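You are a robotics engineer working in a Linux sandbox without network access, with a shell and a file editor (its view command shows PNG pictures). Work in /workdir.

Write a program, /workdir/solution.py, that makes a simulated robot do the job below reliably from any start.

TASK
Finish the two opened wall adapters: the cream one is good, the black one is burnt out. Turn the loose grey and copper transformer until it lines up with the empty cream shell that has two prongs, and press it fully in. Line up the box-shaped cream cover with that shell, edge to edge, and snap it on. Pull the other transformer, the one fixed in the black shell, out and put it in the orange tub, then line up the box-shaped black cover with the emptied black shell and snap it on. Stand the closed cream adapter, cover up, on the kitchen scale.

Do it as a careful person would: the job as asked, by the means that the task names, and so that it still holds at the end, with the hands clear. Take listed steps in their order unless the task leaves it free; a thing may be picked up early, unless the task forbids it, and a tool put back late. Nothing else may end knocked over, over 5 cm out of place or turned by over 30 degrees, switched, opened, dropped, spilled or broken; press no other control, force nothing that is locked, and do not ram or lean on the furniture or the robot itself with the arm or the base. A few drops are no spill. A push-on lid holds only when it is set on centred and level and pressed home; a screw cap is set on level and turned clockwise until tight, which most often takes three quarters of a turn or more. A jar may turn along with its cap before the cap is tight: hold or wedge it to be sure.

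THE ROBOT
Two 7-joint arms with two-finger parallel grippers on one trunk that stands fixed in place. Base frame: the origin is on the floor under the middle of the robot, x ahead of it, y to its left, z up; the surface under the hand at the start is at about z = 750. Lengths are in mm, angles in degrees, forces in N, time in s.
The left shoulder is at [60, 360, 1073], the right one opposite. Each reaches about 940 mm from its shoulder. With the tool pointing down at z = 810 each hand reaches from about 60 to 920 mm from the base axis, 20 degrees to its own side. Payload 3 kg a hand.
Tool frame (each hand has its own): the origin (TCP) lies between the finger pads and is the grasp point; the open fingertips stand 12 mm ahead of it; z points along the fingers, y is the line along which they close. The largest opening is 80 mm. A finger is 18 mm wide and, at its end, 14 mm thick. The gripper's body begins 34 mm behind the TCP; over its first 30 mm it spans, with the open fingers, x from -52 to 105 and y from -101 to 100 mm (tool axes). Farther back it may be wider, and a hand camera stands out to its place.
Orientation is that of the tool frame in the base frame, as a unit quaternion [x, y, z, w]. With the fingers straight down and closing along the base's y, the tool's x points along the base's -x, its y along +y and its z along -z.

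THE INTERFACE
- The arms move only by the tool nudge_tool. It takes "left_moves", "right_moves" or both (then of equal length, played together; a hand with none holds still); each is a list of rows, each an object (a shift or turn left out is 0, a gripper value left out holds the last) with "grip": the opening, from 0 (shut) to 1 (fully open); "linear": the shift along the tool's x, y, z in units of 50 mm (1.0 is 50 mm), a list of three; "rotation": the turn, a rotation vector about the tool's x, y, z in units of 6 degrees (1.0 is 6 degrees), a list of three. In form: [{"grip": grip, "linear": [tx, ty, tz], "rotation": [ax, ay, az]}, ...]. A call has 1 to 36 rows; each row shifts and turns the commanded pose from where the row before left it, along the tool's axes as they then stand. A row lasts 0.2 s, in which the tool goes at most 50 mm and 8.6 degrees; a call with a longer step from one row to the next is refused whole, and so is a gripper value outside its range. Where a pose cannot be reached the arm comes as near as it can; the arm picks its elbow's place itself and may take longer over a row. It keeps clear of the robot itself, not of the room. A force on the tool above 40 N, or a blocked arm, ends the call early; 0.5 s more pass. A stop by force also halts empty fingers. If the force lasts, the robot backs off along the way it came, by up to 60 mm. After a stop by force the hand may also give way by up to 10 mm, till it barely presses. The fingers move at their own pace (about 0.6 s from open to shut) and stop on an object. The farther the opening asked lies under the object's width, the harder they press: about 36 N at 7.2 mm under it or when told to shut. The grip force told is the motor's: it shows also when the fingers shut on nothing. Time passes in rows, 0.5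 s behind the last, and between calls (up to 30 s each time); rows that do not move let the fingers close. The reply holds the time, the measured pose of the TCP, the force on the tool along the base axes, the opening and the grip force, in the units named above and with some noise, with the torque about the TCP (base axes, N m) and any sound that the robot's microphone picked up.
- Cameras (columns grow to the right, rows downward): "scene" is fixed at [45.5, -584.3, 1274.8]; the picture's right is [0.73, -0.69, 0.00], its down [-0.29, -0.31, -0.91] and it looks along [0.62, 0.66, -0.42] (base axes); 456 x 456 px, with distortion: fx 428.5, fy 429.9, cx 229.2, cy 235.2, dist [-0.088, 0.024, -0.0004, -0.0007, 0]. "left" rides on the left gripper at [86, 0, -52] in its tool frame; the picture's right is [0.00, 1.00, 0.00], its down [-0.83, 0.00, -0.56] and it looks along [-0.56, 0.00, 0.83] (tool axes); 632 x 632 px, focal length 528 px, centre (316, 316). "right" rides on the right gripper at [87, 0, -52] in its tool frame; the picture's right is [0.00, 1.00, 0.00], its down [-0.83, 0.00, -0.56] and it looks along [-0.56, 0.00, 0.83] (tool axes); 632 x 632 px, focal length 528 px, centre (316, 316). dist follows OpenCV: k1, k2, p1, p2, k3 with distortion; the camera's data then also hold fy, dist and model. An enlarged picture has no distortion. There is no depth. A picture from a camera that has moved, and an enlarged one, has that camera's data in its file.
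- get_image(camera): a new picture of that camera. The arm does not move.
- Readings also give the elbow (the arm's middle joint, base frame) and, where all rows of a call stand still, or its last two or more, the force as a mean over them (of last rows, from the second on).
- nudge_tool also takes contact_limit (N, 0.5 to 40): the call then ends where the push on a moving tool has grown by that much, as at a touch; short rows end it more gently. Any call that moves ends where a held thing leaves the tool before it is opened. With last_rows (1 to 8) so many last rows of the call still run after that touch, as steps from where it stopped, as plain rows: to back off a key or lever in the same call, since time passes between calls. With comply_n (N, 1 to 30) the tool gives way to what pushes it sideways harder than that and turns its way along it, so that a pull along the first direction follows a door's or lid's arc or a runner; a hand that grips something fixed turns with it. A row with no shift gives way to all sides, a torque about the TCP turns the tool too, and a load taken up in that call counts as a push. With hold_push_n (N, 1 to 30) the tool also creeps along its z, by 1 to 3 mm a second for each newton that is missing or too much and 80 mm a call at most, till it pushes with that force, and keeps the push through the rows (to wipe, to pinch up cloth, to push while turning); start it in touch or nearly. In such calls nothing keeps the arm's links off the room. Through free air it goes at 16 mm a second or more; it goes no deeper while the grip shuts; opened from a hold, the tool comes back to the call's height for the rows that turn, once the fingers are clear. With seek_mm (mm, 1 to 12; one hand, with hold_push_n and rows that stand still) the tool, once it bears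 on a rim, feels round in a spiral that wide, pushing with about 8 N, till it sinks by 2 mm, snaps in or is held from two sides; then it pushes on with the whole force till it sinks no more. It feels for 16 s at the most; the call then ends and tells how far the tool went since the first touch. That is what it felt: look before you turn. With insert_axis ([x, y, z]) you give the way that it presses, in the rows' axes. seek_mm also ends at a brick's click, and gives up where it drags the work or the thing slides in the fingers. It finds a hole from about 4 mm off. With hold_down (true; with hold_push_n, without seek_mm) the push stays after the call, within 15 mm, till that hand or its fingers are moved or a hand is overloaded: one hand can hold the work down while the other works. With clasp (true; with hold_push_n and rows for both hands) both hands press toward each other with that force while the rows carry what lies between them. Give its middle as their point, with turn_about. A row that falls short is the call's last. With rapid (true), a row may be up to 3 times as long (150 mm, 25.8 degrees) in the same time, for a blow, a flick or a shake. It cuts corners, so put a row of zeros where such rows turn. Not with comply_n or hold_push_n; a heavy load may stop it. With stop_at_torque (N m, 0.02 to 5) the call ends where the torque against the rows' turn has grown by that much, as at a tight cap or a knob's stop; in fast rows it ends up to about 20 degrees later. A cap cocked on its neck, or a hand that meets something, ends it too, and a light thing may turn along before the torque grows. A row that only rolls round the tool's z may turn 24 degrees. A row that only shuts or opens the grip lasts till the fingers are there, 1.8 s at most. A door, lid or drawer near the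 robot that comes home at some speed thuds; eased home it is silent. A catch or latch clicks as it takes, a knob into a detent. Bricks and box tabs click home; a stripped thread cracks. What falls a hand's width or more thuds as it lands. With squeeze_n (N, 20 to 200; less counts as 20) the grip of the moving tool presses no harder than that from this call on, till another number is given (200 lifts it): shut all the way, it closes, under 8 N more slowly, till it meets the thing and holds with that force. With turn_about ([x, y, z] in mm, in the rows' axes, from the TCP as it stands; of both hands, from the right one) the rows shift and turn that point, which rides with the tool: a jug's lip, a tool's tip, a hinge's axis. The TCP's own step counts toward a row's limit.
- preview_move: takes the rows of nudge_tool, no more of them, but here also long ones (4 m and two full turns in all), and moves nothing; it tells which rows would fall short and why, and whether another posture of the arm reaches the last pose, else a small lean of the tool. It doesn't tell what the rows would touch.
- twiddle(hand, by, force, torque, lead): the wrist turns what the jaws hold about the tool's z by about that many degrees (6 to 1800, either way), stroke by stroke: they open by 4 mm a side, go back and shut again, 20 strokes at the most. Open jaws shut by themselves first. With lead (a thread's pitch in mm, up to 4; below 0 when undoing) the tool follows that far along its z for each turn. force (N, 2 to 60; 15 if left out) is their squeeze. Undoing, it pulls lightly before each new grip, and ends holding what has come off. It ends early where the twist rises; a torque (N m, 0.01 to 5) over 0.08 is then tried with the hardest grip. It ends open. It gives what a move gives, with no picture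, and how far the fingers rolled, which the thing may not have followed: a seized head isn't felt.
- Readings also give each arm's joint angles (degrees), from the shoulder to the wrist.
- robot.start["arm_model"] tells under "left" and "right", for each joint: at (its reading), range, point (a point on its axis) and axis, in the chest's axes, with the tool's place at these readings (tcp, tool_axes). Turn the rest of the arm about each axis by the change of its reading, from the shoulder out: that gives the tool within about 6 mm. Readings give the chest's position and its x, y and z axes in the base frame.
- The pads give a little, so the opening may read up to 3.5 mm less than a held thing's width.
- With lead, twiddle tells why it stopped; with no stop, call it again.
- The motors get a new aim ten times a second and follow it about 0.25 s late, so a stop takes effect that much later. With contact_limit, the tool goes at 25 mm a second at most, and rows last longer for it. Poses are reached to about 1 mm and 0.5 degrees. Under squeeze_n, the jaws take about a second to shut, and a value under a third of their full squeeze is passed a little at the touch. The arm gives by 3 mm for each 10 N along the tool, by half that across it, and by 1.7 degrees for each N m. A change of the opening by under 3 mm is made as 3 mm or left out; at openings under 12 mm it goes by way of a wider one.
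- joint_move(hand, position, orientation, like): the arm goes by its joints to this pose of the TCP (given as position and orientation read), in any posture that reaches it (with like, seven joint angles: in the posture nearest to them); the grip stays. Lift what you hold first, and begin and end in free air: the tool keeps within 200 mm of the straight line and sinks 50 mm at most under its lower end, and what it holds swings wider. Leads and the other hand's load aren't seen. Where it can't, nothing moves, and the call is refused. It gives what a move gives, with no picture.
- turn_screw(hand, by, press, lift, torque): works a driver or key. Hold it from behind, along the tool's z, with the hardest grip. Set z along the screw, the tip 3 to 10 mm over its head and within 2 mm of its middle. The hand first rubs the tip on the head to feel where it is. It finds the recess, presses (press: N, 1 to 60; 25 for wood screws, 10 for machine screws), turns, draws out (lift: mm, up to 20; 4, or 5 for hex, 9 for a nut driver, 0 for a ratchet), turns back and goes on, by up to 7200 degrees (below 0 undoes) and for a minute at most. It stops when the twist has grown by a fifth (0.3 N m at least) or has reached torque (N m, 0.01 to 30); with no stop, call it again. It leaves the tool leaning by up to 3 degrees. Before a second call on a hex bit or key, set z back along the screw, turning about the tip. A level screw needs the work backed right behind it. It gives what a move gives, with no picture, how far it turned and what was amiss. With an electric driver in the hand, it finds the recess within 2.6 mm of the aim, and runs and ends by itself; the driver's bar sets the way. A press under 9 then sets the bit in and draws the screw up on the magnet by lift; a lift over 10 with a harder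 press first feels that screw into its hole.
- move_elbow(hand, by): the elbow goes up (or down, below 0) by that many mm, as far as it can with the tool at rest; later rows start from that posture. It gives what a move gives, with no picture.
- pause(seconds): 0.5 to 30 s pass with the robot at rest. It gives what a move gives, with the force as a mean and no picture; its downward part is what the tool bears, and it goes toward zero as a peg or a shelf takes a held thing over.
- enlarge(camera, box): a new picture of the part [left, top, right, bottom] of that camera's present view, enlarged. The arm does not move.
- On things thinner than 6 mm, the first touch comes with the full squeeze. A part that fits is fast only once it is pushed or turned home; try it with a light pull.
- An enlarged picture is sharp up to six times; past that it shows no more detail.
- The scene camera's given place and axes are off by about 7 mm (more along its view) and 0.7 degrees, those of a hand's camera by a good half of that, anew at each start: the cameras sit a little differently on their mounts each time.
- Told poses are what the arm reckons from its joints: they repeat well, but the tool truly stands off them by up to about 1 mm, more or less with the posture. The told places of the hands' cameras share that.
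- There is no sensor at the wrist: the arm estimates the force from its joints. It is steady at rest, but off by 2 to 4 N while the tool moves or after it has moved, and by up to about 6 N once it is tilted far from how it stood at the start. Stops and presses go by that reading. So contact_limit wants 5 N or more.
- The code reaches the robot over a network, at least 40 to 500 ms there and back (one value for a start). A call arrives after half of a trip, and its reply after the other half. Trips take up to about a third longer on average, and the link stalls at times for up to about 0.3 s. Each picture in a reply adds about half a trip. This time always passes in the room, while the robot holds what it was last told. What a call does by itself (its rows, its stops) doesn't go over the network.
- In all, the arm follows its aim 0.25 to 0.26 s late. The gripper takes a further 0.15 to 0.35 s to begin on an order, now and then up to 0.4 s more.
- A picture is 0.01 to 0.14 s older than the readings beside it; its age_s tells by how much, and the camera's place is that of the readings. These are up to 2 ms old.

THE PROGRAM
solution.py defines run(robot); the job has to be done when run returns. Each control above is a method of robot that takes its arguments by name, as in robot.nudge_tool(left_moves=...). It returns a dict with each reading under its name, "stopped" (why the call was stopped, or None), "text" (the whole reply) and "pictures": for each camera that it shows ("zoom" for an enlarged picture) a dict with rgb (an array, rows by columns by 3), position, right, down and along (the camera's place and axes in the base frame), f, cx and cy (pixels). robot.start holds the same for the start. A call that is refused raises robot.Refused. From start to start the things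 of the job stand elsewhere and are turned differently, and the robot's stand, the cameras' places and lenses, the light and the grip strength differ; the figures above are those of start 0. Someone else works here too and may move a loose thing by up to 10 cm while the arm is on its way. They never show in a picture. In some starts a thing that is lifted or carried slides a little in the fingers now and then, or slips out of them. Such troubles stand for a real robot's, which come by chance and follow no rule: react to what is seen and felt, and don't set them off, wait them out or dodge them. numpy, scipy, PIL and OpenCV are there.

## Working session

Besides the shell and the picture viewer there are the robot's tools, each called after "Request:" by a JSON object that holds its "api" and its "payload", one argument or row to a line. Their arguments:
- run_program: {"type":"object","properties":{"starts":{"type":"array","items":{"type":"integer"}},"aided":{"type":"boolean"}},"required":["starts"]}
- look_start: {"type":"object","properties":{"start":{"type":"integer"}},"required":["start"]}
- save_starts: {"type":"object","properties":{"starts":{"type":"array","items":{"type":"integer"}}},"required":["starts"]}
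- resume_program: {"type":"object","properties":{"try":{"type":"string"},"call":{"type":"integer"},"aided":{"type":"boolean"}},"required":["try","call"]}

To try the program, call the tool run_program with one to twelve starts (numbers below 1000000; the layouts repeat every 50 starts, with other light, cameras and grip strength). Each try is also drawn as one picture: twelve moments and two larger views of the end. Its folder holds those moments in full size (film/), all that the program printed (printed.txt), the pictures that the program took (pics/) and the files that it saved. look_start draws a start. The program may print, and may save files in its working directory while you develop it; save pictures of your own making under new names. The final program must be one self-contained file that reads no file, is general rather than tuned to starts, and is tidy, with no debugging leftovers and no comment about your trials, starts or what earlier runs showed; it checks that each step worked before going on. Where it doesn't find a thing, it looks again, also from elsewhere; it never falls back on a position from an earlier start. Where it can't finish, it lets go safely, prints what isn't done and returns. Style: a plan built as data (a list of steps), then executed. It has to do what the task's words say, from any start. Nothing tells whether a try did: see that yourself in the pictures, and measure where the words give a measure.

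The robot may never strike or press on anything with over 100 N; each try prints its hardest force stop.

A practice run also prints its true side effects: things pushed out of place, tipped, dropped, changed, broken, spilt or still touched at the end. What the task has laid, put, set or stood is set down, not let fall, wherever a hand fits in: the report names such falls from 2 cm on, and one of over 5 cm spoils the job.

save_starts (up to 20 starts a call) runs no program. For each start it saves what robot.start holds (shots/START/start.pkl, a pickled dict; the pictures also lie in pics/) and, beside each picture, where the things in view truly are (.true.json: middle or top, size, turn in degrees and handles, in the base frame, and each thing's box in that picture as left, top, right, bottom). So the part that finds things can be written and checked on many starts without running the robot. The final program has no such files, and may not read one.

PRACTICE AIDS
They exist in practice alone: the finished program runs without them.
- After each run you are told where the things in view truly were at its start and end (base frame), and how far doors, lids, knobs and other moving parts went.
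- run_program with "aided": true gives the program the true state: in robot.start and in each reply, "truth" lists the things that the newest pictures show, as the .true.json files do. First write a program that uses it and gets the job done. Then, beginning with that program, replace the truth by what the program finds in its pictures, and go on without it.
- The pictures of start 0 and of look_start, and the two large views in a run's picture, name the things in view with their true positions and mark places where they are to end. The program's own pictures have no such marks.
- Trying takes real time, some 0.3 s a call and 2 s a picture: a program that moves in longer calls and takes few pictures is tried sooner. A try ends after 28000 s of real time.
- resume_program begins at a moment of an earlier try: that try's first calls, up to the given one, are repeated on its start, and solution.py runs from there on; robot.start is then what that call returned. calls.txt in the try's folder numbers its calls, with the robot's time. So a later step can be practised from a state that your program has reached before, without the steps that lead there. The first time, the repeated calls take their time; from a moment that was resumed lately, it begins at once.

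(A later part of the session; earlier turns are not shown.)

```bash
cd /workdir && cat src/e_bench.py src/f_worker.py
```

```text
# ---------------------------------------------------------------------------------------- bench

@dataclass(frozen=True)
class Grip:
    height: float    # of the grasp point over the thing's underside
    width: float     # between the shut fingers
    opening: float   # on the way in and out


@dataclass(eq=False)
class Thing:
    name: str
    shape: Shape
    enough: float                # the least score at which a match is believed
    grip: Grip = None
    pose: np.ndarray = None
    astray: bool = False         # it has to be looked for before a hand goes near


def new_thing(name, pose=None):
    by_transformer, by_cover, by_both = Grip(42, 44, 58), Grip(20, 59.5, 72), Grip(36, 60, 72)
    kinds = {
        "tub": (TUB, 0.62),
        "scale": (SCALE, 0.62),
        "loose transformer": (TRANSFORMER, 0.62, Grip(39, 44, 58)),
        "burnt transformer": (TRANSFORMER, 0.62, Grip(39, 44, 58)),
        "cream cover": (CREAM_COVER, 0.76, by_cover),
        "black cover": (BLACK_COVER, 0.58, by_cover),
        "cream shell": (CREAM_SHELL, 0.72, Grip(17, 62, 76)),
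        "black shell": (BLACK_SHELL, 0.40, Grip(17, 62, 76)),
        "open cream adapter": (CREAM_SHELL.joined(TRANSFORMER, TRANSFORMER_SEAT, False), 0.65, by_transformer),
        "open black adapter": (BLACK_SHELL.joined(TRANSFORMER, TRANSFORMER_SEAT), 0.60, by_transformer),
        "cream adapter": (CREAM_SHELL.joined(CREAM_COVER, COVER_SEAT), 0.65, by_both),
        "black adapter": (BLACK_SHELL.joined(BLACK_COVER, COVER_SEAT), 0.55, by_both)}
    return Thing(name, *kinds[name], pose=pose)


@dataclass
class Goal:
    """Where a thing may be set down: (cost, pose) pairs in a base thing's frame, or in the robot's."""
    places: list
    base: Thing = None

    def poses(self):
        frame = self.base.pose if self.base else np.eye(4)
        return [(cost, frame @ place) for cost, place in self.places]


CELL = 2.0
MAP_X, MAP_Y = np.arange(100, 1100, CELL), np.arange(-700, 700, CELL)
CLUTTER_HEIGHT = 32.0


def cells(points):
    """The (column, row) of the bench's maps under each point."""
    index = np.rint((points[:, :2] - [MAP_X[0], MAP_Y[0]]) / CELL).astype(np.int32)
    return np.clip(index, 0, [len(MAP_X) - 1, len(MAP_Y) - 1]).astype(np.int32)


def under(grid, points):
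    columns, rows = cells(points).T
    return grid[rows, columns]


def widened(grid, margin):
    size = 2 * int(margin / CELL) + 1
    return cv2.dilate(grid, cv2.getStructuringElement(cv2.MORPH_ELLIPSE, (size, size)))


def depth_in(heights, points):
    """How far the deepest of some points lies under a height map; negative if all are over it."""
    return (under(heights, points) - points[:, 2]).max()


class Bench:
    """What is known to lie on the table: the job's things, and a map of the other clutter."""

    def __init__(self):
        self.things = {}
        self.clutter = np.zeros((len(MAP_Y), len(MAP_X)), np.uint8)
        self.work_area = None

    def add(self, name, pose, instead_of=()):
        for thing in instead_of:
            del self.things[thing.name]
        self.things[name] = new_thing(name, pose)
        return self.things[name]

    def others(self, *things):
        return [(thing.shape, thing.pose) for thing in self.things.values() if thing not in things and not thing.astray]

    def note_clutter(self, view):
        """Mark the fine bright detail that none of the job's loose things explains."""
        fixed = [thing for thing in self.things.values() if not thing.grip]
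        shown, seen = view.plan_view(MAP_X, MAP_Y, TABLE + 12, CELL, self.others(*fixed))
        seen = cv2.erode(seen.astype(np.uint8), np.ones((5, 5))) > 0
        detail = cv2.morphologyEx(np.log(shown + 15), cv2.MORPH_TOPHAT, np.ones((5, 5))).max(2)
        busy = cv2.GaussianBlur((detail > 0.2).astype(np.float32), (0, 0), 2.5) > 0.1
        self.clutter[seen] = busy[seen]

    def heights(self, *without):
        """The height map of the known things."""
        heights = np.full(self.clutter.shape, TABLE, np.float32)
        for shape, pose in self.others(*without):
            layer = np.zeros_like(heights)
            pieces = [(transform(pose, solid.corners), solid.depth) for solid in shape.solids]
            for corners, depth in sorted(pieces, key=lambda piece: piece[0][:, 2].max()):
                cv2.fillConvexPoly(layer, cv2.convexHull(cells(corners)), float(corners[:, 2].max() - depth))
            heights = np.maximum(heights, layer)
        return heights

    def room(self, thing):
        """How far each cell is from the nearest clutter or other thing."""
        free = (self.heights(thing) <= TABLE) & (self.clutter == 0)
        return cv2.distanceTransform(free.astype(np.uint8), cv2.DIST_L2, 5) * CELL

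    def open_spots(self, thing):
        """Points of the work area where a thing has room at any turn: (cost, point), the best first."""
        points = np.array([(x, y, TABLE) for x in MAP_X[::15] for y in MAP_Y[::15]
                           if cv2.pointPolygonTest(self.work_area, (x, y), True) > -20])
        spare = under(self.room(thing), points) - np.linalg.norm(thing.shape.corners[:, :2], axis=1).max()
        costs = np.maximum(0, 50 - spare) / 25 + np.linalg.norm(points[:, :2] - thing.pose[:2, 3], axis=1) / 200
        return [(costs[i], points[i]) for i in costs.argsort() if spare[i] > 8]


# ------------------------------------------------------------------------------------- handling

HOVER = 65.0   # the hand looks at a thing from this far behind its grasp
SURVEY = [(430, 400, 30), (430, 140, 30), (600, 130, 15), (590, 390, 15)]   # camera x, y and tilt


class Worker:
    """Looks for things, picks them up, sets them down and presses them."""

    def __init__(self, robot):
        self.arms = Arms(robot)
        self.bench = Bench()
        self.survey_views = []
        self.homes = {}

    # Moving about

    def travel(self, hand, goal):
        """Move to a pose over the top of everything, after the other hand has made way."""
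        other = self.arms.other(hand)
        if not other.load and goal is not hand.rest:
            self.rest(other)
        points = gripper_frame(80)
        floor = TABLE + CLUTTER_HEIGHT * np.maximum(self.bench.clutter, not hand.load)
        if hand.load:
            outline = box_frame(list(zip(hand.load.shape.low, hand.load.shape.high)))
            points = np.vstack([gripper_frame(round(hand.opening)), transform(invert(hand.hold), outline)])
        heights = widened(np.maximum(self.bench.heights(hand.load), floor).astype(np.float32), 12) + 18
        path = hand.path(goal, 15)
        lifts = np.array([depth_in(heights, transform(pose, points)) for pose in path])
        level = max(pose[2, 3] + lift for pose, lift in zip(path, lifts)) if lifts.max() > 0 else TABLE
        if level > hand.pose[2, 3] + 2:
            hand.move(shift(z=level - hand.pose[2, 3]) @ hand.pose)
        drop = max(0.0, level - goal[2, 3])
        hand.move(shift(z=drop) @ goal)
        if drop > 2 and hand.move(goal, touch=10):
            hand.move(shift(z=drop) @ goal)
            raise Trouble("the hand met something on its way down")

    def rest(self, hand):
        if not within(hand.pose, hand.rest, 30, 10):
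            self.travel(hand, hand.rest)

    def view_from(self, hand, pose):
        if not hand.load and hand.opening < 79:
            hand.set_opening(80)
        self.travel(hand, pose)
        return hand.look()

    # Finding things

    def survey(self):
        """Pictures of the whole bench, one after another."""
        for hand in self.arms.hands:
            for x, y, tilt in SURVEY:
                camera = shift(x, -hand.side * y, TABLE + 450)
                yield hand, self.view_from(hand, camera @ pointing_down(0, tilt) @ shift(*-hand.lens[:3, 3]))

    def overlooks(self, thing):
        """Pictures from well above a thing's last place, one after another and from different sides."""
        hands = [hand for hand in self.arms.hands if hand.load] or self.arms.hands
        point = [*thing.pose[:2, 3], TABLE + 20]
        options = [(hand.strain(pose) + ((tilt - 30) / 25) ** 2 + abs(roll - hand.roll(hand.pose)) / 300, hand, pose)
                   for hand in hands for roll in range(-60, 181, 30) for tilt in (30, 15, 0)
                   for pose in [hand.facing(point, 360, roll, tilt)]]
        for _ in range(2):
            cost, hand, pose = min(options, key=lambda option: option[0], default=(np.inf, None, None))
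            if cost == np.inf:
                return
            yield hand, self.view_from(hand, pose)
            options = [option for option in options if apart(option[2], pose)[1] > 80]

    def recognise(self, view, thing):
        """Find a standing thing in a picture, first near its last pose; tells whether it is there."""
        others = self.bench.others(thing)
        match = examine_both_ways(view, thing.shape, thing.pose, others, doubt=0.03)
        if match.visible < 0.25:
            match.score = 0.0
        if match.score < thing.enough + 0.15:
            for found in search([view], thing.shape, shift(z=TABLE), others)[:1]:
                if found.score > match.score and not within(found.pose, match.pose, 3, 3):
                    match = examine(view, thing.shape, found.pose, others)
        if match.score < thing.enough:
            return False
        thing.pose, thing.astray = match.pose, False
        return True

    def find(self, thing):
        """Look for a thing from above its last place and then all over; gives the picture that shows it."""
        loaded = any(hand.load for hand in self.arms.hands)
        if thing.astray:
            thing.pose = shift(*thing.pose[:2, 3], TABLE) @ turn(z=heading(thing.pose))
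        for _, view in itertools.chain(self.overlooks(thing), () if loaded else self.survey()):
            if self.recognise(view, thing):
                return view
        thing.astray = True
        raise Trouble(f"the {thing.name} is not to be seen")

    def check_load(self, hand, view):
        """Measure how the held thing sits in the fingers."""
        thing = hand.load
        others = self.bench.others(thing)
        match = Match(thing.pose)
        for slid in [np.eye(4), *[twist((0, y, z, a, 0, 0)) for y in (0, -10, 10) for z in (0, -10) for a in (0, -20, 20)]]:
            pose = hand.pose @ invert(hand.hold) @ shift(z=thing.grip.height) @ slid @ shift(z=-thing.grip.height)
            found = examine(view, thing.shape, pose, others, coarse=SLIDING, fine=HELD, ranges=(6.0, 6.0, 10.0))
            match = max(match, found, key=lambda m: m.score)
            if match.score > thing.enough + 0.1:
                break
        if match.score < thing.enough - 0.1:
            raise Trouble(f"the {thing.name} does not sit properly in the fingers")
        thing.pose, hand.hold = match.pose, invert(match.pose) @ hand.pose

    # Choosing grasps and places

    def judge(self, thing):
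        """A function that gives the cost of putting a hand's gripper at a pose by this thing."""
        heights = widened(self.bench.heights(thing), 4)

        def cost(hand, tool, opening=thing.grip.opening):
            back = tool @ shift(z=-HOVER)
            strain = max(hand.strain(tool), hand.strain(back))
            if strain == np.inf:
                return strain
            points = transform(tool, gripper_frame(opening))
            if max(depth_in(heights, points - step * tool[:3, 2]) for step in (0, 25)) > -2:
                return np.inf
            return strain + 3 * under(self.bench.clutter, points[points[:, 2] < TABLE + CLUTTER_HEIGHT]).any()

        return cost

    def grasps(self, thing):
        """The ways to take a thing: (hand, the tool's pose in the thing's frame, cost)."""
        return [(hand, shift(z=thing.grip.height) @ pointing_down(yaw, tilt), (tilt / 20) ** 2)
                for hand in self.arms.hands for yaw in (90, -90) for tilt in (0, -15, 15, -30, 30)]

    def grasp_costs(self, thing, places):
        """For each (cost, pose) of a thing and each grasp, the cost of holding it there that way."""
        cost, grasps = self.judge(thing), self.grasps(thing)
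        return np.array([[extra + own + cost(hand, pose @ hold) for hand, hold, own in grasps]
                         for extra, pose in places]).reshape(len(places), len(grasps))

    def open_places(self, thing, count=30):
        return [(cost, shift(*point) @ turn(z=yaw)) for cost, point in self.bench.open_spots(thing)[:count]
                for yaw in range(0, 360, 30)]

    def stopovers(self, thing, goal):
        """Places on the table from which a new grasp gets a thing to its goal."""
        onward = self.grasp_costs(thing, goal.poses()).min(0, initial=np.inf)
        places = self.open_places(thing)
        costs = (self.grasp_costs(thing, places) + onward).min(1, initial=np.inf)
        return Goal([(cost, pose) for cost, (_, pose) in zip(costs, places) if cost < np.inf])

    def best_place(self, hand, goal):
        cost = self.judge(hand.load)
        total, place = min([(extra + cost(hand, place @ hand.hold), place) for extra, place in goal.poses()],
                           key=lambda option: option[0], default=(np.inf, None))
        return place if total < np.inf else None

    # Picking up and setting down

    def close_on(self, hand, thing, hold, opening, width):
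        """Look at a thing, go in and shut the fingers on it; False if it lies elsewhere than thought."""
        expected = thing.pose
        self.travel(hand, expected @ hold @ shift(z=-HOVER))
        hand.set_opening(opening)
        if not self.recognise(hand.look(), thing):
            self.find(thing)
        if not within(thing.pose, expected, 10, 8) or not within(hand.pose, expected @ hold, HOVER + 10, 5):
            return False
        tool = thing.pose @ hold
        hand.move(tool @ shift(z=-35))
        blocked = hand.move(tool, touch=8)
        if not blocked:
            hand.set_opening(0)
        if blocked or abs(hand.opening - width) > 4.5:
            self.withdraw(hand, opening)
            raise Trouble(f"the fingers did not get hold of the {thing.name}")
        hand.load, hand.hold = thing, invert(thing.pose) @ hand.pose
        return True

    def withdraw(self, hand, opening):
        """Open the fingers and back away along them."""
        hand.load = None
        hand.set_opening(opening)
        hand.move(hand.pose @ shift(z=-HOVER), pace=20)

    def take(self, thing, goal):
        """Grip a thing in the way that best suits its goal; gives the hand, or None to plan anew."""
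        if thing.astray:
            self.find(thing)
        here = self.grasp_costs(thing, [(0, thing.pose)])[0]
        if here.min() == np.inf:
            self.drag_free(thing)
            return None
        total = here + self.grasp_costs(thing, goal.poses()).min(0, initial=np.inf)
        if total.min() == np.inf:
            total = here + self.grasp_costs(thing, self.stopovers(thing, goal).places).min(0, initial=np.inf)
        if total.min() == np.inf:
            raise Trouble(f"no way was found to get the {thing.name} to its place")
        hand, hold, _ = self.grasps(thing)[total.argmin()]
        return hand if self.close_on(hand, thing, hold, thing.grip.opening, thing.grip.width) else None

    def line_up(self, hand, goal):
        """Bring the held thing just over the best place of a goal, by sight; gives that place or None."""
        sighted = not (goal.base and goal.base.grip)
        for _ in range(7):
            place = self.best_place(hand, goal)
            if place is None:
                return None
            tool = place @ hand.hold
            self.travel(hand, shift(z=38) @ tool if sighted else shift(z=60) @ tool @ shift(x=-30))
            view = hand.look()
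            self.check_load(hand, view)
            if sighted:
                if within(place @ hand.hold, tool, 4, 4):
                    return place
            else:
                expected = goal.base.pose
                if not self.recognise(view, goal.base):
                    self.find(goal.base)
                sighted = within(goal.base.pose, expected, 10, 8) and within(view.tool, hand.pose, 5, 5)
        raise Trouble(f"the {hand.load.name} could not be lined up")

    def put(self, hand, goal):
        """Set the held thing down at a goal and look at it there; False if this grasp cannot."""
        thing, place = hand.load, self.line_up(hand, goal)
        if place is None:
            return False
        tool = place @ hand.hold
        hand.move(shift(z=hand.pose[2, 3] - tool[2, 3]) @ tool)
        touched = hand.move(shift(z=7) @ tool, touch=8) or hand.move(shift(z=-10) @ tool, pace=2, touch=6)
        if not touched or abs(thing.pose[2, 3] - place[2, 3]) > 4:
            hand.move(shift(z=40) @ hand.pose)
            raise Trouble(f"the {thing.name} did not come to rest at the right height")
        self.withdraw(hand, thing.grip.opening)
        thing.pose = place
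        if not self.recognise(hand.look(), thing):
            self.find(thing)
        return True

    def carry(self, thing, goal):
        """Get a thing to a goal, by way of the table where one grasp does not do."""
        for _ in range(6):
            hand = next((hand for hand in self.arms.hands if hand.load is thing), None) or self.take(thing, goal)
            if hand is None:
                continue
            if self.put(hand, goal):
                return
            if not self.put(hand, self.stopovers(thing, goal)):
                break
        raise Trouble(f"the {thing.name} could not be brought to its place")

    def free_hands(self):
        """Set down whatever is held."""
        for hand in self.arms.hands:
            if hand.load and not self.put(hand, Goal(self.open_places(hand.load))):
                raise Trouble(f"there is no room to set the {hand.load.name} down")

    # Working with shut fingers

    def touch_top(self, thing):
        """Rest the shut fingertips on the middle of a thing; gives the hand and its force reading before."""
        cost = self.judge(thing)
        top = thing.pose @ shift(z=thing.shape.high[2] + 12.5)
        options = [(cost(hand, tool, 0) + apart(hand.pose, tool)[1] / 90 + apart(hand.pose, tool)[0] / 200, hand, tool)
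                   for hand in self.arms.hands for yaw in range(0, 360, 90) for tool in [top @ pointing_down(yaw)]]
        total, hand, tool = min(options, key=lambda option: option[0])
        if total == np.inf:
            raise Trouble(f"the top of the {thing.name} is out of reach")
        self.travel(hand, shift(z=25) @ tool)
        hand.set_opening(0)
        hand.move(shift(z=8) @ tool)
        unloaded = hand.force[2]
        if not hand.move(shift(z=-8) @ tool, pace=2, touch=6) or abs(hand.pose[2, 3] - tool[2, 3]) > 4:
            hand.move(shift(z=HOVER) @ tool)
            thing.astray = True
            raise Trouble(f"the top of the {thing.name} was not felt where it should be")
        return hand, unloaded

    def press(self, thing, snapped):
        """Press on a thing, harder and harder, until it has snapped home or takes a firm push."""
        hand, unloaded = self.touch_top(thing)
        for _ in range(14):
            push = hand.force[2] - unloaded
            if push > (20 if snapped() else 31):
                break
            hand.move(shift(z=-2.5 if push < 15 else -1.3) @ hand.pose)
        hand.move(shift(z=HOVER) @ hand.pose)
        return hand

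    def drag_free(self, thing):
        """Slide a thing that the fingers cannot get round into the open, by its top."""
        room = self.bench.room(thing)
        outline = transform(thing.pose, box_frame(list(zip(thing.shape.low, thing.shape.high))))
        ways = [length * np.array([np.cos(a), np.sin(a), 0]) for length in (50, 90) for a in np.arange(16) * np.pi / 8]
        ways = [way for way in ways if all(under(room, outline + f * way).min() > 2 for f in (0.3, 0.6, 1))]
        places = [(np.linalg.norm(way) / 50 - cv2.pointPolygonTest(self.bench.work_area, thing.pose[:2, 3] + way[:2], True) / 50,
                   shift(*0.8 * way) @ thing.pose) for way in ways]
        costs = self.grasp_costs(thing, places).min(1, initial=np.inf)
        if costs.min(initial=np.inf) == np.inf:
            raise Trouble(f"the fingers cannot get round the {thing.name}")
        way = ways[costs.argmin()]
        hand, _ = self.touch_top(thing)
        hand.move(shift(*way) @ hand.pose, pace=6)
        hand.move(shift(z=HOVER) @ hand.pose)
        thing.pose = shift(*way) @ thing.pose
        self.find(thing)
```

```bash
cd /workdir && cat src/g_job.py src/z_dev.py; cat vt.py
```

```text
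# ------------------------------------------------------------------------------------------ job

def identify(views, names, others):
    """Share the best matches out among the named things, so that no two claim the same object."""
    matches = sorted([(match, row) for row, thing in enumerate(map(new_thing, names))
                      for match in search(views, thing.shape, shift(z=TABLE), others) if match.score >= thing.enough],
                     key=lambda pair: -pair[0].score)
    sites, claims = [], {}
    for match, row in matches:
        column = next((i for i, site in enumerate(sites) if within(site, match.pose, 40, 181)), len(sites))
        sites[column:column + 1] = sites[column:column + 1] or [match.pose]
        claims.setdefault((row, column), match)
    scores = np.zeros((len(names), len(sites)))
    for key, match in claims.items():
        scores[key] = match.score
    return {names[row]: claims[row, column].pose
            for row, column in zip(*linear_sum_assignment(scores, maximize=True)) if (row, column) in claims}


def find_things(worker, groups):
    """Find each group of things in turn in pictures of the whole bench."""
    bench = worker.bench
    bench.things.clear()
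    worker.survey_views += list(worker.survey())
    views = [view for _, view in worker.survey_views]
    for names in groups:
        found = identify(views, names, bench.others())
        for name in names:
            if name not in found:
                raise Trouble(f"the {name} is not to be seen")
            bench.add(name, found[name])
    for view in views:
        bench.note_clutter(view)
    loose = [thing.pose[:2, 3] for thing in bench.things.values() if thing.grip]
    bench.work_area = cv2.convexHull(np.array(loose, np.float32))


def check_camera(worker, hand, thing):
    """Learn how a hand's camera sits on its mount, from all round one thing."""
    hand, thing = getattr(worker.arms, hand), worker.bench.things[thing]
    hand.mount = np.eye(4)
    worker.find(thing)
    point = thing.pose[:3, 3] + [0, 0, 25]
    poses = [hand.facing(point, *stand) for stand in ((170, -70, 0), (300, -10, 25), (230, 50, -10), (160, 110, 10), (200, 170, 34))]
    views = [worker.view_from(hand, pose) for pose in poses if hand.strain(pose) < np.inf]
    mount, pose, misfit = calibrated(views, thing.shape, thing.pose, worker.bench.others(thing))
    if misfit > 1.0 or not within(mount, np.eye(4), 18, 3):
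        raise Trouble(f"the pictures of the {thing.name} do not agree")
    hand.mount, thing.pose = mount, pose


def snap_on(worker, part, base, seat, whole):
    """Set a part on its seat, check that it lies true, and press it until it snaps."""
    bench, arms = worker.bench, worker.arms
    if whole not in bench.things:
        part, base = bench.things[part], bench.things[base]
        arms.sounds = ""
        worker.carry(part, Goal([(0, seat)], base))
        if not within(part.pose, base.pose @ seat, 4, 4):
            raise Trouble(f"the {part.name} does not lie true on the {base.name}")
        worker.press(part, lambda: "snap" in arms.sounds)
        if "snap" not in arms.sounds:
            raise Trouble(f"the {part.name} did not snap home")
        bench.add(whole, base.pose, instead_of=(part, base))
    worker.find(bench.things[whole])


HOLDING = shift(0, -14, 17) @ pointing_down(90, -28)   # the two tools, in the open adapter's frame
PULLING = shift(0, 10, 39) @ pointing_down(90, 55)


def pulling_places(worker, adapter):
    """Where the adapter may stand for one hand to hold its shell while the other pulls."""
    cost = worker.judge(adapter)
    spots = [(0, adapter.pose[:3, 3])] + [(2 + extra, point) for extra, point in worker.bench.open_spots(adapter)]
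    places = [(extra + abs(yaw + 55) / 30, shift(*point) @ turn(z=yaw)) for extra, point in spots for yaw in range(-55, 0, 15)]
    places = [(extra + pulling_cost(worker, cost, pose), pose) for extra, pose in places]
    return [place for place in places if place[0] < np.inf]


def pulling_cost(worker, cost, pose):
    return cost(worker.arms.right, pose @ HOLDING, 80) + cost(worker.arms.left, pose @ PULLING, 64)


def pull_out(worker, whole, part, base):
    """Hold the shell down with one hand and pull the transformer out with the other."""
    bench, arms = worker.bench, worker.arms
    holder, puller = arms.hands
    if whole in bench.things:
        adapter = bench.things[whole]
        worker.find(adapter)
        worker.homes.setdefault("black adapter", adapter.pose)
        if not (-60 < heading(adapter.pose) < 0 and pulling_cost(worker, worker.judge(adapter), adapter.pose) < 6):
            worker.carry(adapter, Goal(pulling_places(worker, adapter)))
        arms.sounds = ""
        try:
            if not (worker.close_on(holder, adapter, HOLDING, 80, 62) and worker.close_on(puller, adapter, PULLING, 64, 45)):
                raise Trouble(f"the {whole} has moved")
            unloaded, pull = holder.force[2], puller.force[2]
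            holder.move(shift(z=-4) @ holder.pose)
            for _ in range(18):
                if "pop" in arms.sounds or pull - puller.force[2] > 32:
                    break
                if holder.force[2] - unloaded < 29:
                    holder.move(shift(z=-1) @ holder.pose)
                puller.move(shift(z=1.2) @ puller.pose)
            if "pop" not in arms.sounds:
                raise Trouble(f"the {part} did not come loose")
            bench.add(base, holder.pose @ invert(holder.hold), instead_of=[adapter])
            puller.hold = invert(TRANSFORMER_SEAT) @ puller.hold
            puller.load = bench.add(part, puller.pose @ invert(puller.hold))
        finally:
            for hand, opening in ((puller, 64), (holder, 80)):
                if hand.load is adapter:
                    worker.withdraw(hand, opening)
        puller.move(shift(z=40) @ puller.pose)
    worker.free_hands()
    worker.find(bench.things[base])


def put_in_tub(worker, thing, tub):
    """Set a thing on a free part of the tub's floor."""
    bench = worker.bench
    thing, tub = bench.things[thing], bench.things[tub]
    bench.note_clutter(worker.find(tub))
    outline = np.array(list(itertools.product(range(-28, 29, 4), range(-30, 41, 4), [0])), float)
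    places = [shift(x, y, TUB_FLOOR) @ turn(z=yaw) for x in (-30, -15, 0, 15, 30) for y in (-45, -22, 0, 22, 45) for yaw in range(0, 360, 90)]
    costs = [60 * under(bench.clutter, transform(tub.pose @ place, outline)).mean() + np.linalg.norm(place[:2, 3]) / 40 for place in places]
    worker.carry(thing, Goal(list(zip(costs, places)), tub))
    worker.find(tub)
    if (np.abs((invert(tub.pose) @ thing.pose)[:2, 3]) > (60, 75)).any():
        raise Trouble(f"the {thing.name} is not in the {tub.name}")


def put_back(worker, thing):
    """Return a thing to where it stood before it was worked on."""
    thing, home = worker.bench.things[thing], worker.homes[thing]
    if not within(thing.pose, home, 20, 12):
        worker.carry(thing, Goal([(0, home)]))
    if not within(thing.pose, home, 20, 12):
        raise Trouble(f"the {thing.name} is not back in its place")


def weigh(worker, thing, scale):
    """Stand a thing on the middle of the scale's pan."""
    thing, scale = worker.bench.things[thing], worker.bench.things[scale]
    worker.find(scale)
    worker.carry(thing, Goal([(0, SCALE_PAN @ turn(z=yaw)) for yaw in range(0, 360, 15)], scale))
    worker.find(scale)
    if not within(thing.pose, scale.pose @ SCALE_PAN, 20, 181):
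        raise Trouble(f"the {thing.name} is not on the middle of the {scale.name}")


def clear_hands(worker):
    for hand in worker.arms.hands:
        worker.rest(hand)


@dataclass(frozen=True)
class Step:
    words: str
    action: object
    arguments: dict = field(default_factory=dict)


PLAN = [
    Step("find the things", find_things, dict(groups=[
        ["tub", "scale", "open black adapter", "loose transformer", "cream cover", "cream shell"], ["black cover"]])),
    Step("check the left camera", check_camera, dict(hand="left", thing="black cover")),
    Step("check the right camera", check_camera, dict(hand="right", thing="cream cover")),
    Step("press the loose transformer into the cream shell", snap_on,
         dict(part="loose transformer", base="cream shell", seat=TRANSFORMER_SEAT @ shift(y=-1.2), whole="open cream adapter")),
    Step("snap the cream cover on", snap_on,
         dict(part="cream cover", base="open cream adapter", seat=COVER_SEAT, whole="cream adapter")),
    Step("pull the transformer out of the black shell", pull_out,
         dict(whole="open black adapter", part="burnt transformer", base="black shell")),
    Step("put that transformer in the orange tub", put_in_tub, dict(thing="burnt transformer", tub="tub")),
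    Step("snap the black cover on", snap_on,
         dict(part="black cover", base="black shell", seat=COVER_SEAT, whole="black adapter")),
    Step("stand the black adapter as it stood", put_back, dict(thing="black adapter")),
    Step("stand the cream adapter on the scale", weigh, dict(thing="cream adapter", scale="scale")),
    Step("take the hands away", clear_hands),
]
ATTEMPTS = 4


def perform(worker, step):
    """Carry out one step, trying again after trouble; tells whether it is done."""
    for _ in range(ATTEMPTS):
        try:
            worker.free_hands()
            step.action(worker, **step.arguments)
            return True
        except Trouble as trouble:
            print(f"Trouble ({step.words}): {trouble}.")
    return False


def let_go(worker):
    """Lower anything still held until it rests, release it, and take the hands away."""
    for hand in worker.arms.hands:
        try:
            if hand.load:
                hand.move(shift(z=TABLE - 10 - hand.load.pose[2, 3]) @ hand.pose, pace=4, touch=6)
                worker.withdraw(hand, hand.load.grip.opening)
            worker.rest(hand)
        except Trouble as trouble:
            print(f"Trouble (let go): {trouble}.")


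def run(robot):
    worker = Worker(robot)
    for number, step in enumerate(PLAN):
        if not perform(worker, step):
            let_go(worker)
            print("Not done: " + "; ".join(step.words for step in PLAN[number:]) + ".")
            return
    print("All steps are done.")


# ================================ development hooks (not in the final program)
import pickle as _pk, time as _tm, traceback as _tb, builtins as _bi
_log = None; _S = dict(n=0, pic=0, truth=None, W=None, t=0)
def L(*a):
    _bi.print('[%d]' % _S['n'], *a, file=_log, flush=True)
def _f(p):
    return '(%.1f %.1f %.1f y%.1f l%.1f)' % (*p[:3, 3], heading(p), min(lean(p), 180 - lean(p)))
def _truth_pose(thing):
    n = thing.name; o = []
    for x in _S['truth'] or []:
        if 'centre' not in x or 'yaw' not in x: continue
        P = shift(*x['centre']) @ turn(z=x['yaw'])
        if 'transformer' in n and x['name'] == 'adapter transformer': o.append((P @ shift(3, -8, -19), x['tilt']))
        elif 'cover' in n and x['name'] == 'adapter cover': o.append((P @ shift(z=-15), x['tilt']))
        elif ('shell' in n or 'adapter' in n) and x['name'] == 'wall adapter': o.append((P @ shift(8, -6.5, -11), x['tilt']))
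        elif n == 'tub' and x['name'] == 'copper tub': o.append((P @ shift(z=-32), x['tilt']))
        elif n == 'scale' and x['name'] == 'kitchen scale': o.append((P @ shift(z=-9), x['tilt']))
    if not o: return ''
    P, t = min(o, key=lambda q: apart(q[0], thing.pose)[0]); e = invert(P) @ thing.pose
    return 'ERR(%.1f %.1f %.1f y%.1f) tilt%s' % (*e[:3, 3], heading(e), t)
_call = Arms.call
def call(self, control, **kw):
    r = _call(self, control, **kw); _S['n'] += 1
    if control == 'get_image': _S['truth'] = r.get('truth')
    else:
        _S['t'] = r.get('time')
        ex = [l[:170] for l in r['text'].split('\n') if not l.startswith(('left_', 'right_', 'time', 'chest')) and 'joints allow' not in l and 'so far' not in l]
        h = self.left if 'left_moves' in kw else self.right; rows = kw.get(h.name + '_moves', [])
        L('   ', h.name[0], len(rows), kw.get('contact_limit', ''), _f(h.pose), 'F', h.force.round(1).tolist(), 'w', h.opening, 'j7', r[h.name + '_joint angles'][6], ex or '')
    return r
Arms.call = call
_look = Hand.look
def look(self):
    v = _look(self); _S['pic'] += 1; v.number = _S['pic']
    _pk.dump(dict(rgb=v.rgb.astype(np.uint8), focal=v.focal, centre=v.centre, told=v.told, tool=v.tool, opening=v.opening, mount=self.mount, truth=_S['truth'], hand=self.name,
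                  things={n: t.pose for n, t in _S['W'].bench.things.items()}, load=self.load and self.load.name), open('v%03d.pkl' % v.number, 'wb'))
    L('  look', self.name, 'v%03d' % v.number)
    return v
Hand.look = look
_examine = examine; _scores = []
def examine(*a, **k):
    m = _examine(*a, **k); _scores.append('%.2f/%.1f' % (m.score, m.visible)); return m
_rec = Worker.recognise
def recognise(self, view, thing, *a, **k):
    _scores.clear(); t = _tm.time(); before = thing.pose; ok = _rec(self, view, thing, *a, **k)
    L('  REC v%03d' % view.number, thing.name, ok, _f(thing.pose), 'moved %.1f %.1f' % apart(before, thing.pose), _truth_pose(thing), ' '.join(_scores[:12]), '%.1fs' % (_tm.time() - t)); return ok
Worker.recognise = recognise
_chk = Worker.check_load
def check_load(self, hand, view):
    _scores.clear(); before = hand.load.pose; thing = hand.load
    try: return _chk(self, hand, view)
    finally:
        e = invert(before) @ thing.pose
        L('  LOAD v%03d' % view.number, thing.name, 'change', e[:3, 3].round(1), rotation_vector(e).round(1), _truth_pose(thing), ' '.join(_scores[:12]))
Worker.check_load = check_load
_cal = calibrated
def calibrated(*a):
    r = _cal(*a); L('  CAL', len(a[0]), r[0][:3, 3].round(1), rotation_vector(r[0]).round(2), _f(r[1]), 'misfit %.2f' % r[2]); return r
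_ident = identify
def identify(*a):
    t = _tm.time(); r = _ident(*a); L('  IDENT', {n: _f(p) for n, p in r.items()}, '%.1fs' % (_tm.time() - t)); return r
def print(*a):
    L('PRINT', *a); _bi.print(*a)
_perform = perform
def perform(worker, step):
    _S['W'] = worker; L('STEP', step.words, 't', _S['t'], 'cpu %.0f' % _tm.process_time())
    _pk.dump(worker.bench.clutter, open('clutter.pkl', 'wb'))
    return _perform(worker, step)
_run = run
def run(robot):
    global _log
    _log = open('log.txt', 'w'); t = _tm.time()
    try: _run(robot)
    except Exception:
        L(_tb.format_exc()); raise
    _bi.print('calls', _S['n'], 'pics', _S['pic'], 'robot s', _S['t'], 'real s', round(_tm.time() - t))
# offline helpers
import pickle,glob,time,sys
exec(''.join(open(f).read() for f in sorted(glob.glob('/workdir/src/[a-g]_*.py'))))
def loadview(f,mount=None):
    d=pickle.load(open(f,'rb')); p,R=d['pose']; T=np.eye(4); T[:3,:3]=R; T[:3,3]=p
    d.setdefault('last',{'left_position':p*0,'right_gripper_width':80})
    h='left' if np.allclose(d['last']['left_position'],p,atol=.5) else 'right'
    v=View(d['pic'],T,d['last'][h+'_gripper_width'],np.eye(4) if mount is None else mount); v.truth=d['truth']; v.h=h
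    return v
def truths(truth):
    o=[]
    for x in truth or []:
        c=np.array(x.get('centre',x.get('top',[0,0,0])),float); n=x['name']
        if n=='adapter transformer': o.append(('T',shift(*c)@turn(z=x['yaw'])@shift(3,-8,-19)))
        if n=='wall adapter': o.append(('S',shift(*c)@turn(z=x['yaw'])@shift(8,-6.5,-11)))
        if n=='adapter cover': o.append(('C',shift(*c)@turn(z=x['yaw'])@shift(0,0,-15)))
        if n=='copper tub': o.append(('tub',shift(*c)@turn(z=x['yaw'])@shift(0,0,-32)))
        if n=='kitchen scale': o.append(('scale',shift(*c)@turn(z=x['yaw'])@shift(0,0,-9)))
    return o
def overlay(v,items,crop=True,size=600,gain=1.,text=''):
    k=4; im=cv2.resize(np.clip(v.rgb[:,:,::-1]*gain,0,255).astype(np.uint8),None,fx=k,fy=k,interpolation=cv2.INTER_CUBIC); U=[]
    im[cv2.resize(v.open_view,None,fx=k,fy=k)<.5,0]+=40
    for shape,pose,others in items:
        try: o=Outline(v,shape,pose,others,1.)
        except Trouble: continue
        off,tr=o.peaks(); U.append(o.pixels)
        for p,a,f,t in zip(o.pixels,o.across,off,tr):
            q=(p+.5)*k; d=a[::-1]*[1,-1]*8
            cv2.line(im,tuple((q-d).astype(int)),tuple((q+d).astype(int)),(0,255,0) if t>0 and abs(f)<max(1,.5*o.scale) else (0,0,255),2)
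    if crop and U:
        U=np.vstack(U)*k; c=(U.min(0)+U.max(0))/2; r=(U.max(0)-U.min(0)).max()*.62
        im=cv2.getRectSubPix(im,(int(2*r),int(2*r)),(float(c[0]),float(c[1])))
    im=cv2.resize(im,(size,size),interpolation=cv2.INTER_AREA); cv2.putText(im,text,(4,16),0,.5,(0,255,255),1)
    return im
def sheet(ims,c=4,f='my/m.png'):
    ims=list(ims)
    while len(ims)%c: ims.append(ims[0]*0)
    cv2.imwrite(f,np.vstack([np.hstack(ims[i:i+c]) for i in range(0,len(ims),c)]))
def render(v,shape,pose,others=(),size=300,gain=1.):
    U=v.project(transform(pose,shape.corners)); c=(U.min(0)+U.max(0))/2; r=(U.max(0)-U.min(0)).max()*.58
    px=np.stack(np.meshgrid(*[np.linspace(a-r,a+r,size) for a in c]),-1)
    col=cast(v.origin,v.rays(px.reshape(-1,2)),[(shape,pose),*others])[1].reshape(size,size,3)
    return [np.clip(i[:,:,::-1]*gain,0,255).astype(np.uint8).copy() for i in (v.sample(px),col)]
def lv(run,n):
    d=pickle.load(open(glob.glob(f'/workdir/runs/{run}*/v{n:03d}.pkl')[0],'rb')); v=View.__new__(View)
    v.rgb=d['rgb'].astype(np.float32); v.focal,v.centre,v.told,v.tool,v.opening=[d[k] for k in ('focal','centre','told','tool','opening')]
    v.remount(d['mount']); v.d=d; v.things=d['things']; v.number=n; return v
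def oth(v,*names): return [(new_thing(n).shape,p) for n,p in v.things.items() if n not in names]
def show(run,items,c=4,size=480,gain=1.4):
    ims=[]
    for n,name in items:
        v=lv(run,n)
        if name is None: ims.append(overlay(v,[],False,size,gain,str(n))); continue
        name=v.d['load'] if name=='L' else name
        ims.append(overlay(v,[(new_thing(name).shape,v.things[name],oth(v,name))],False,size,gain,f'{n} {name}'))
    sheet(ims,c)
```

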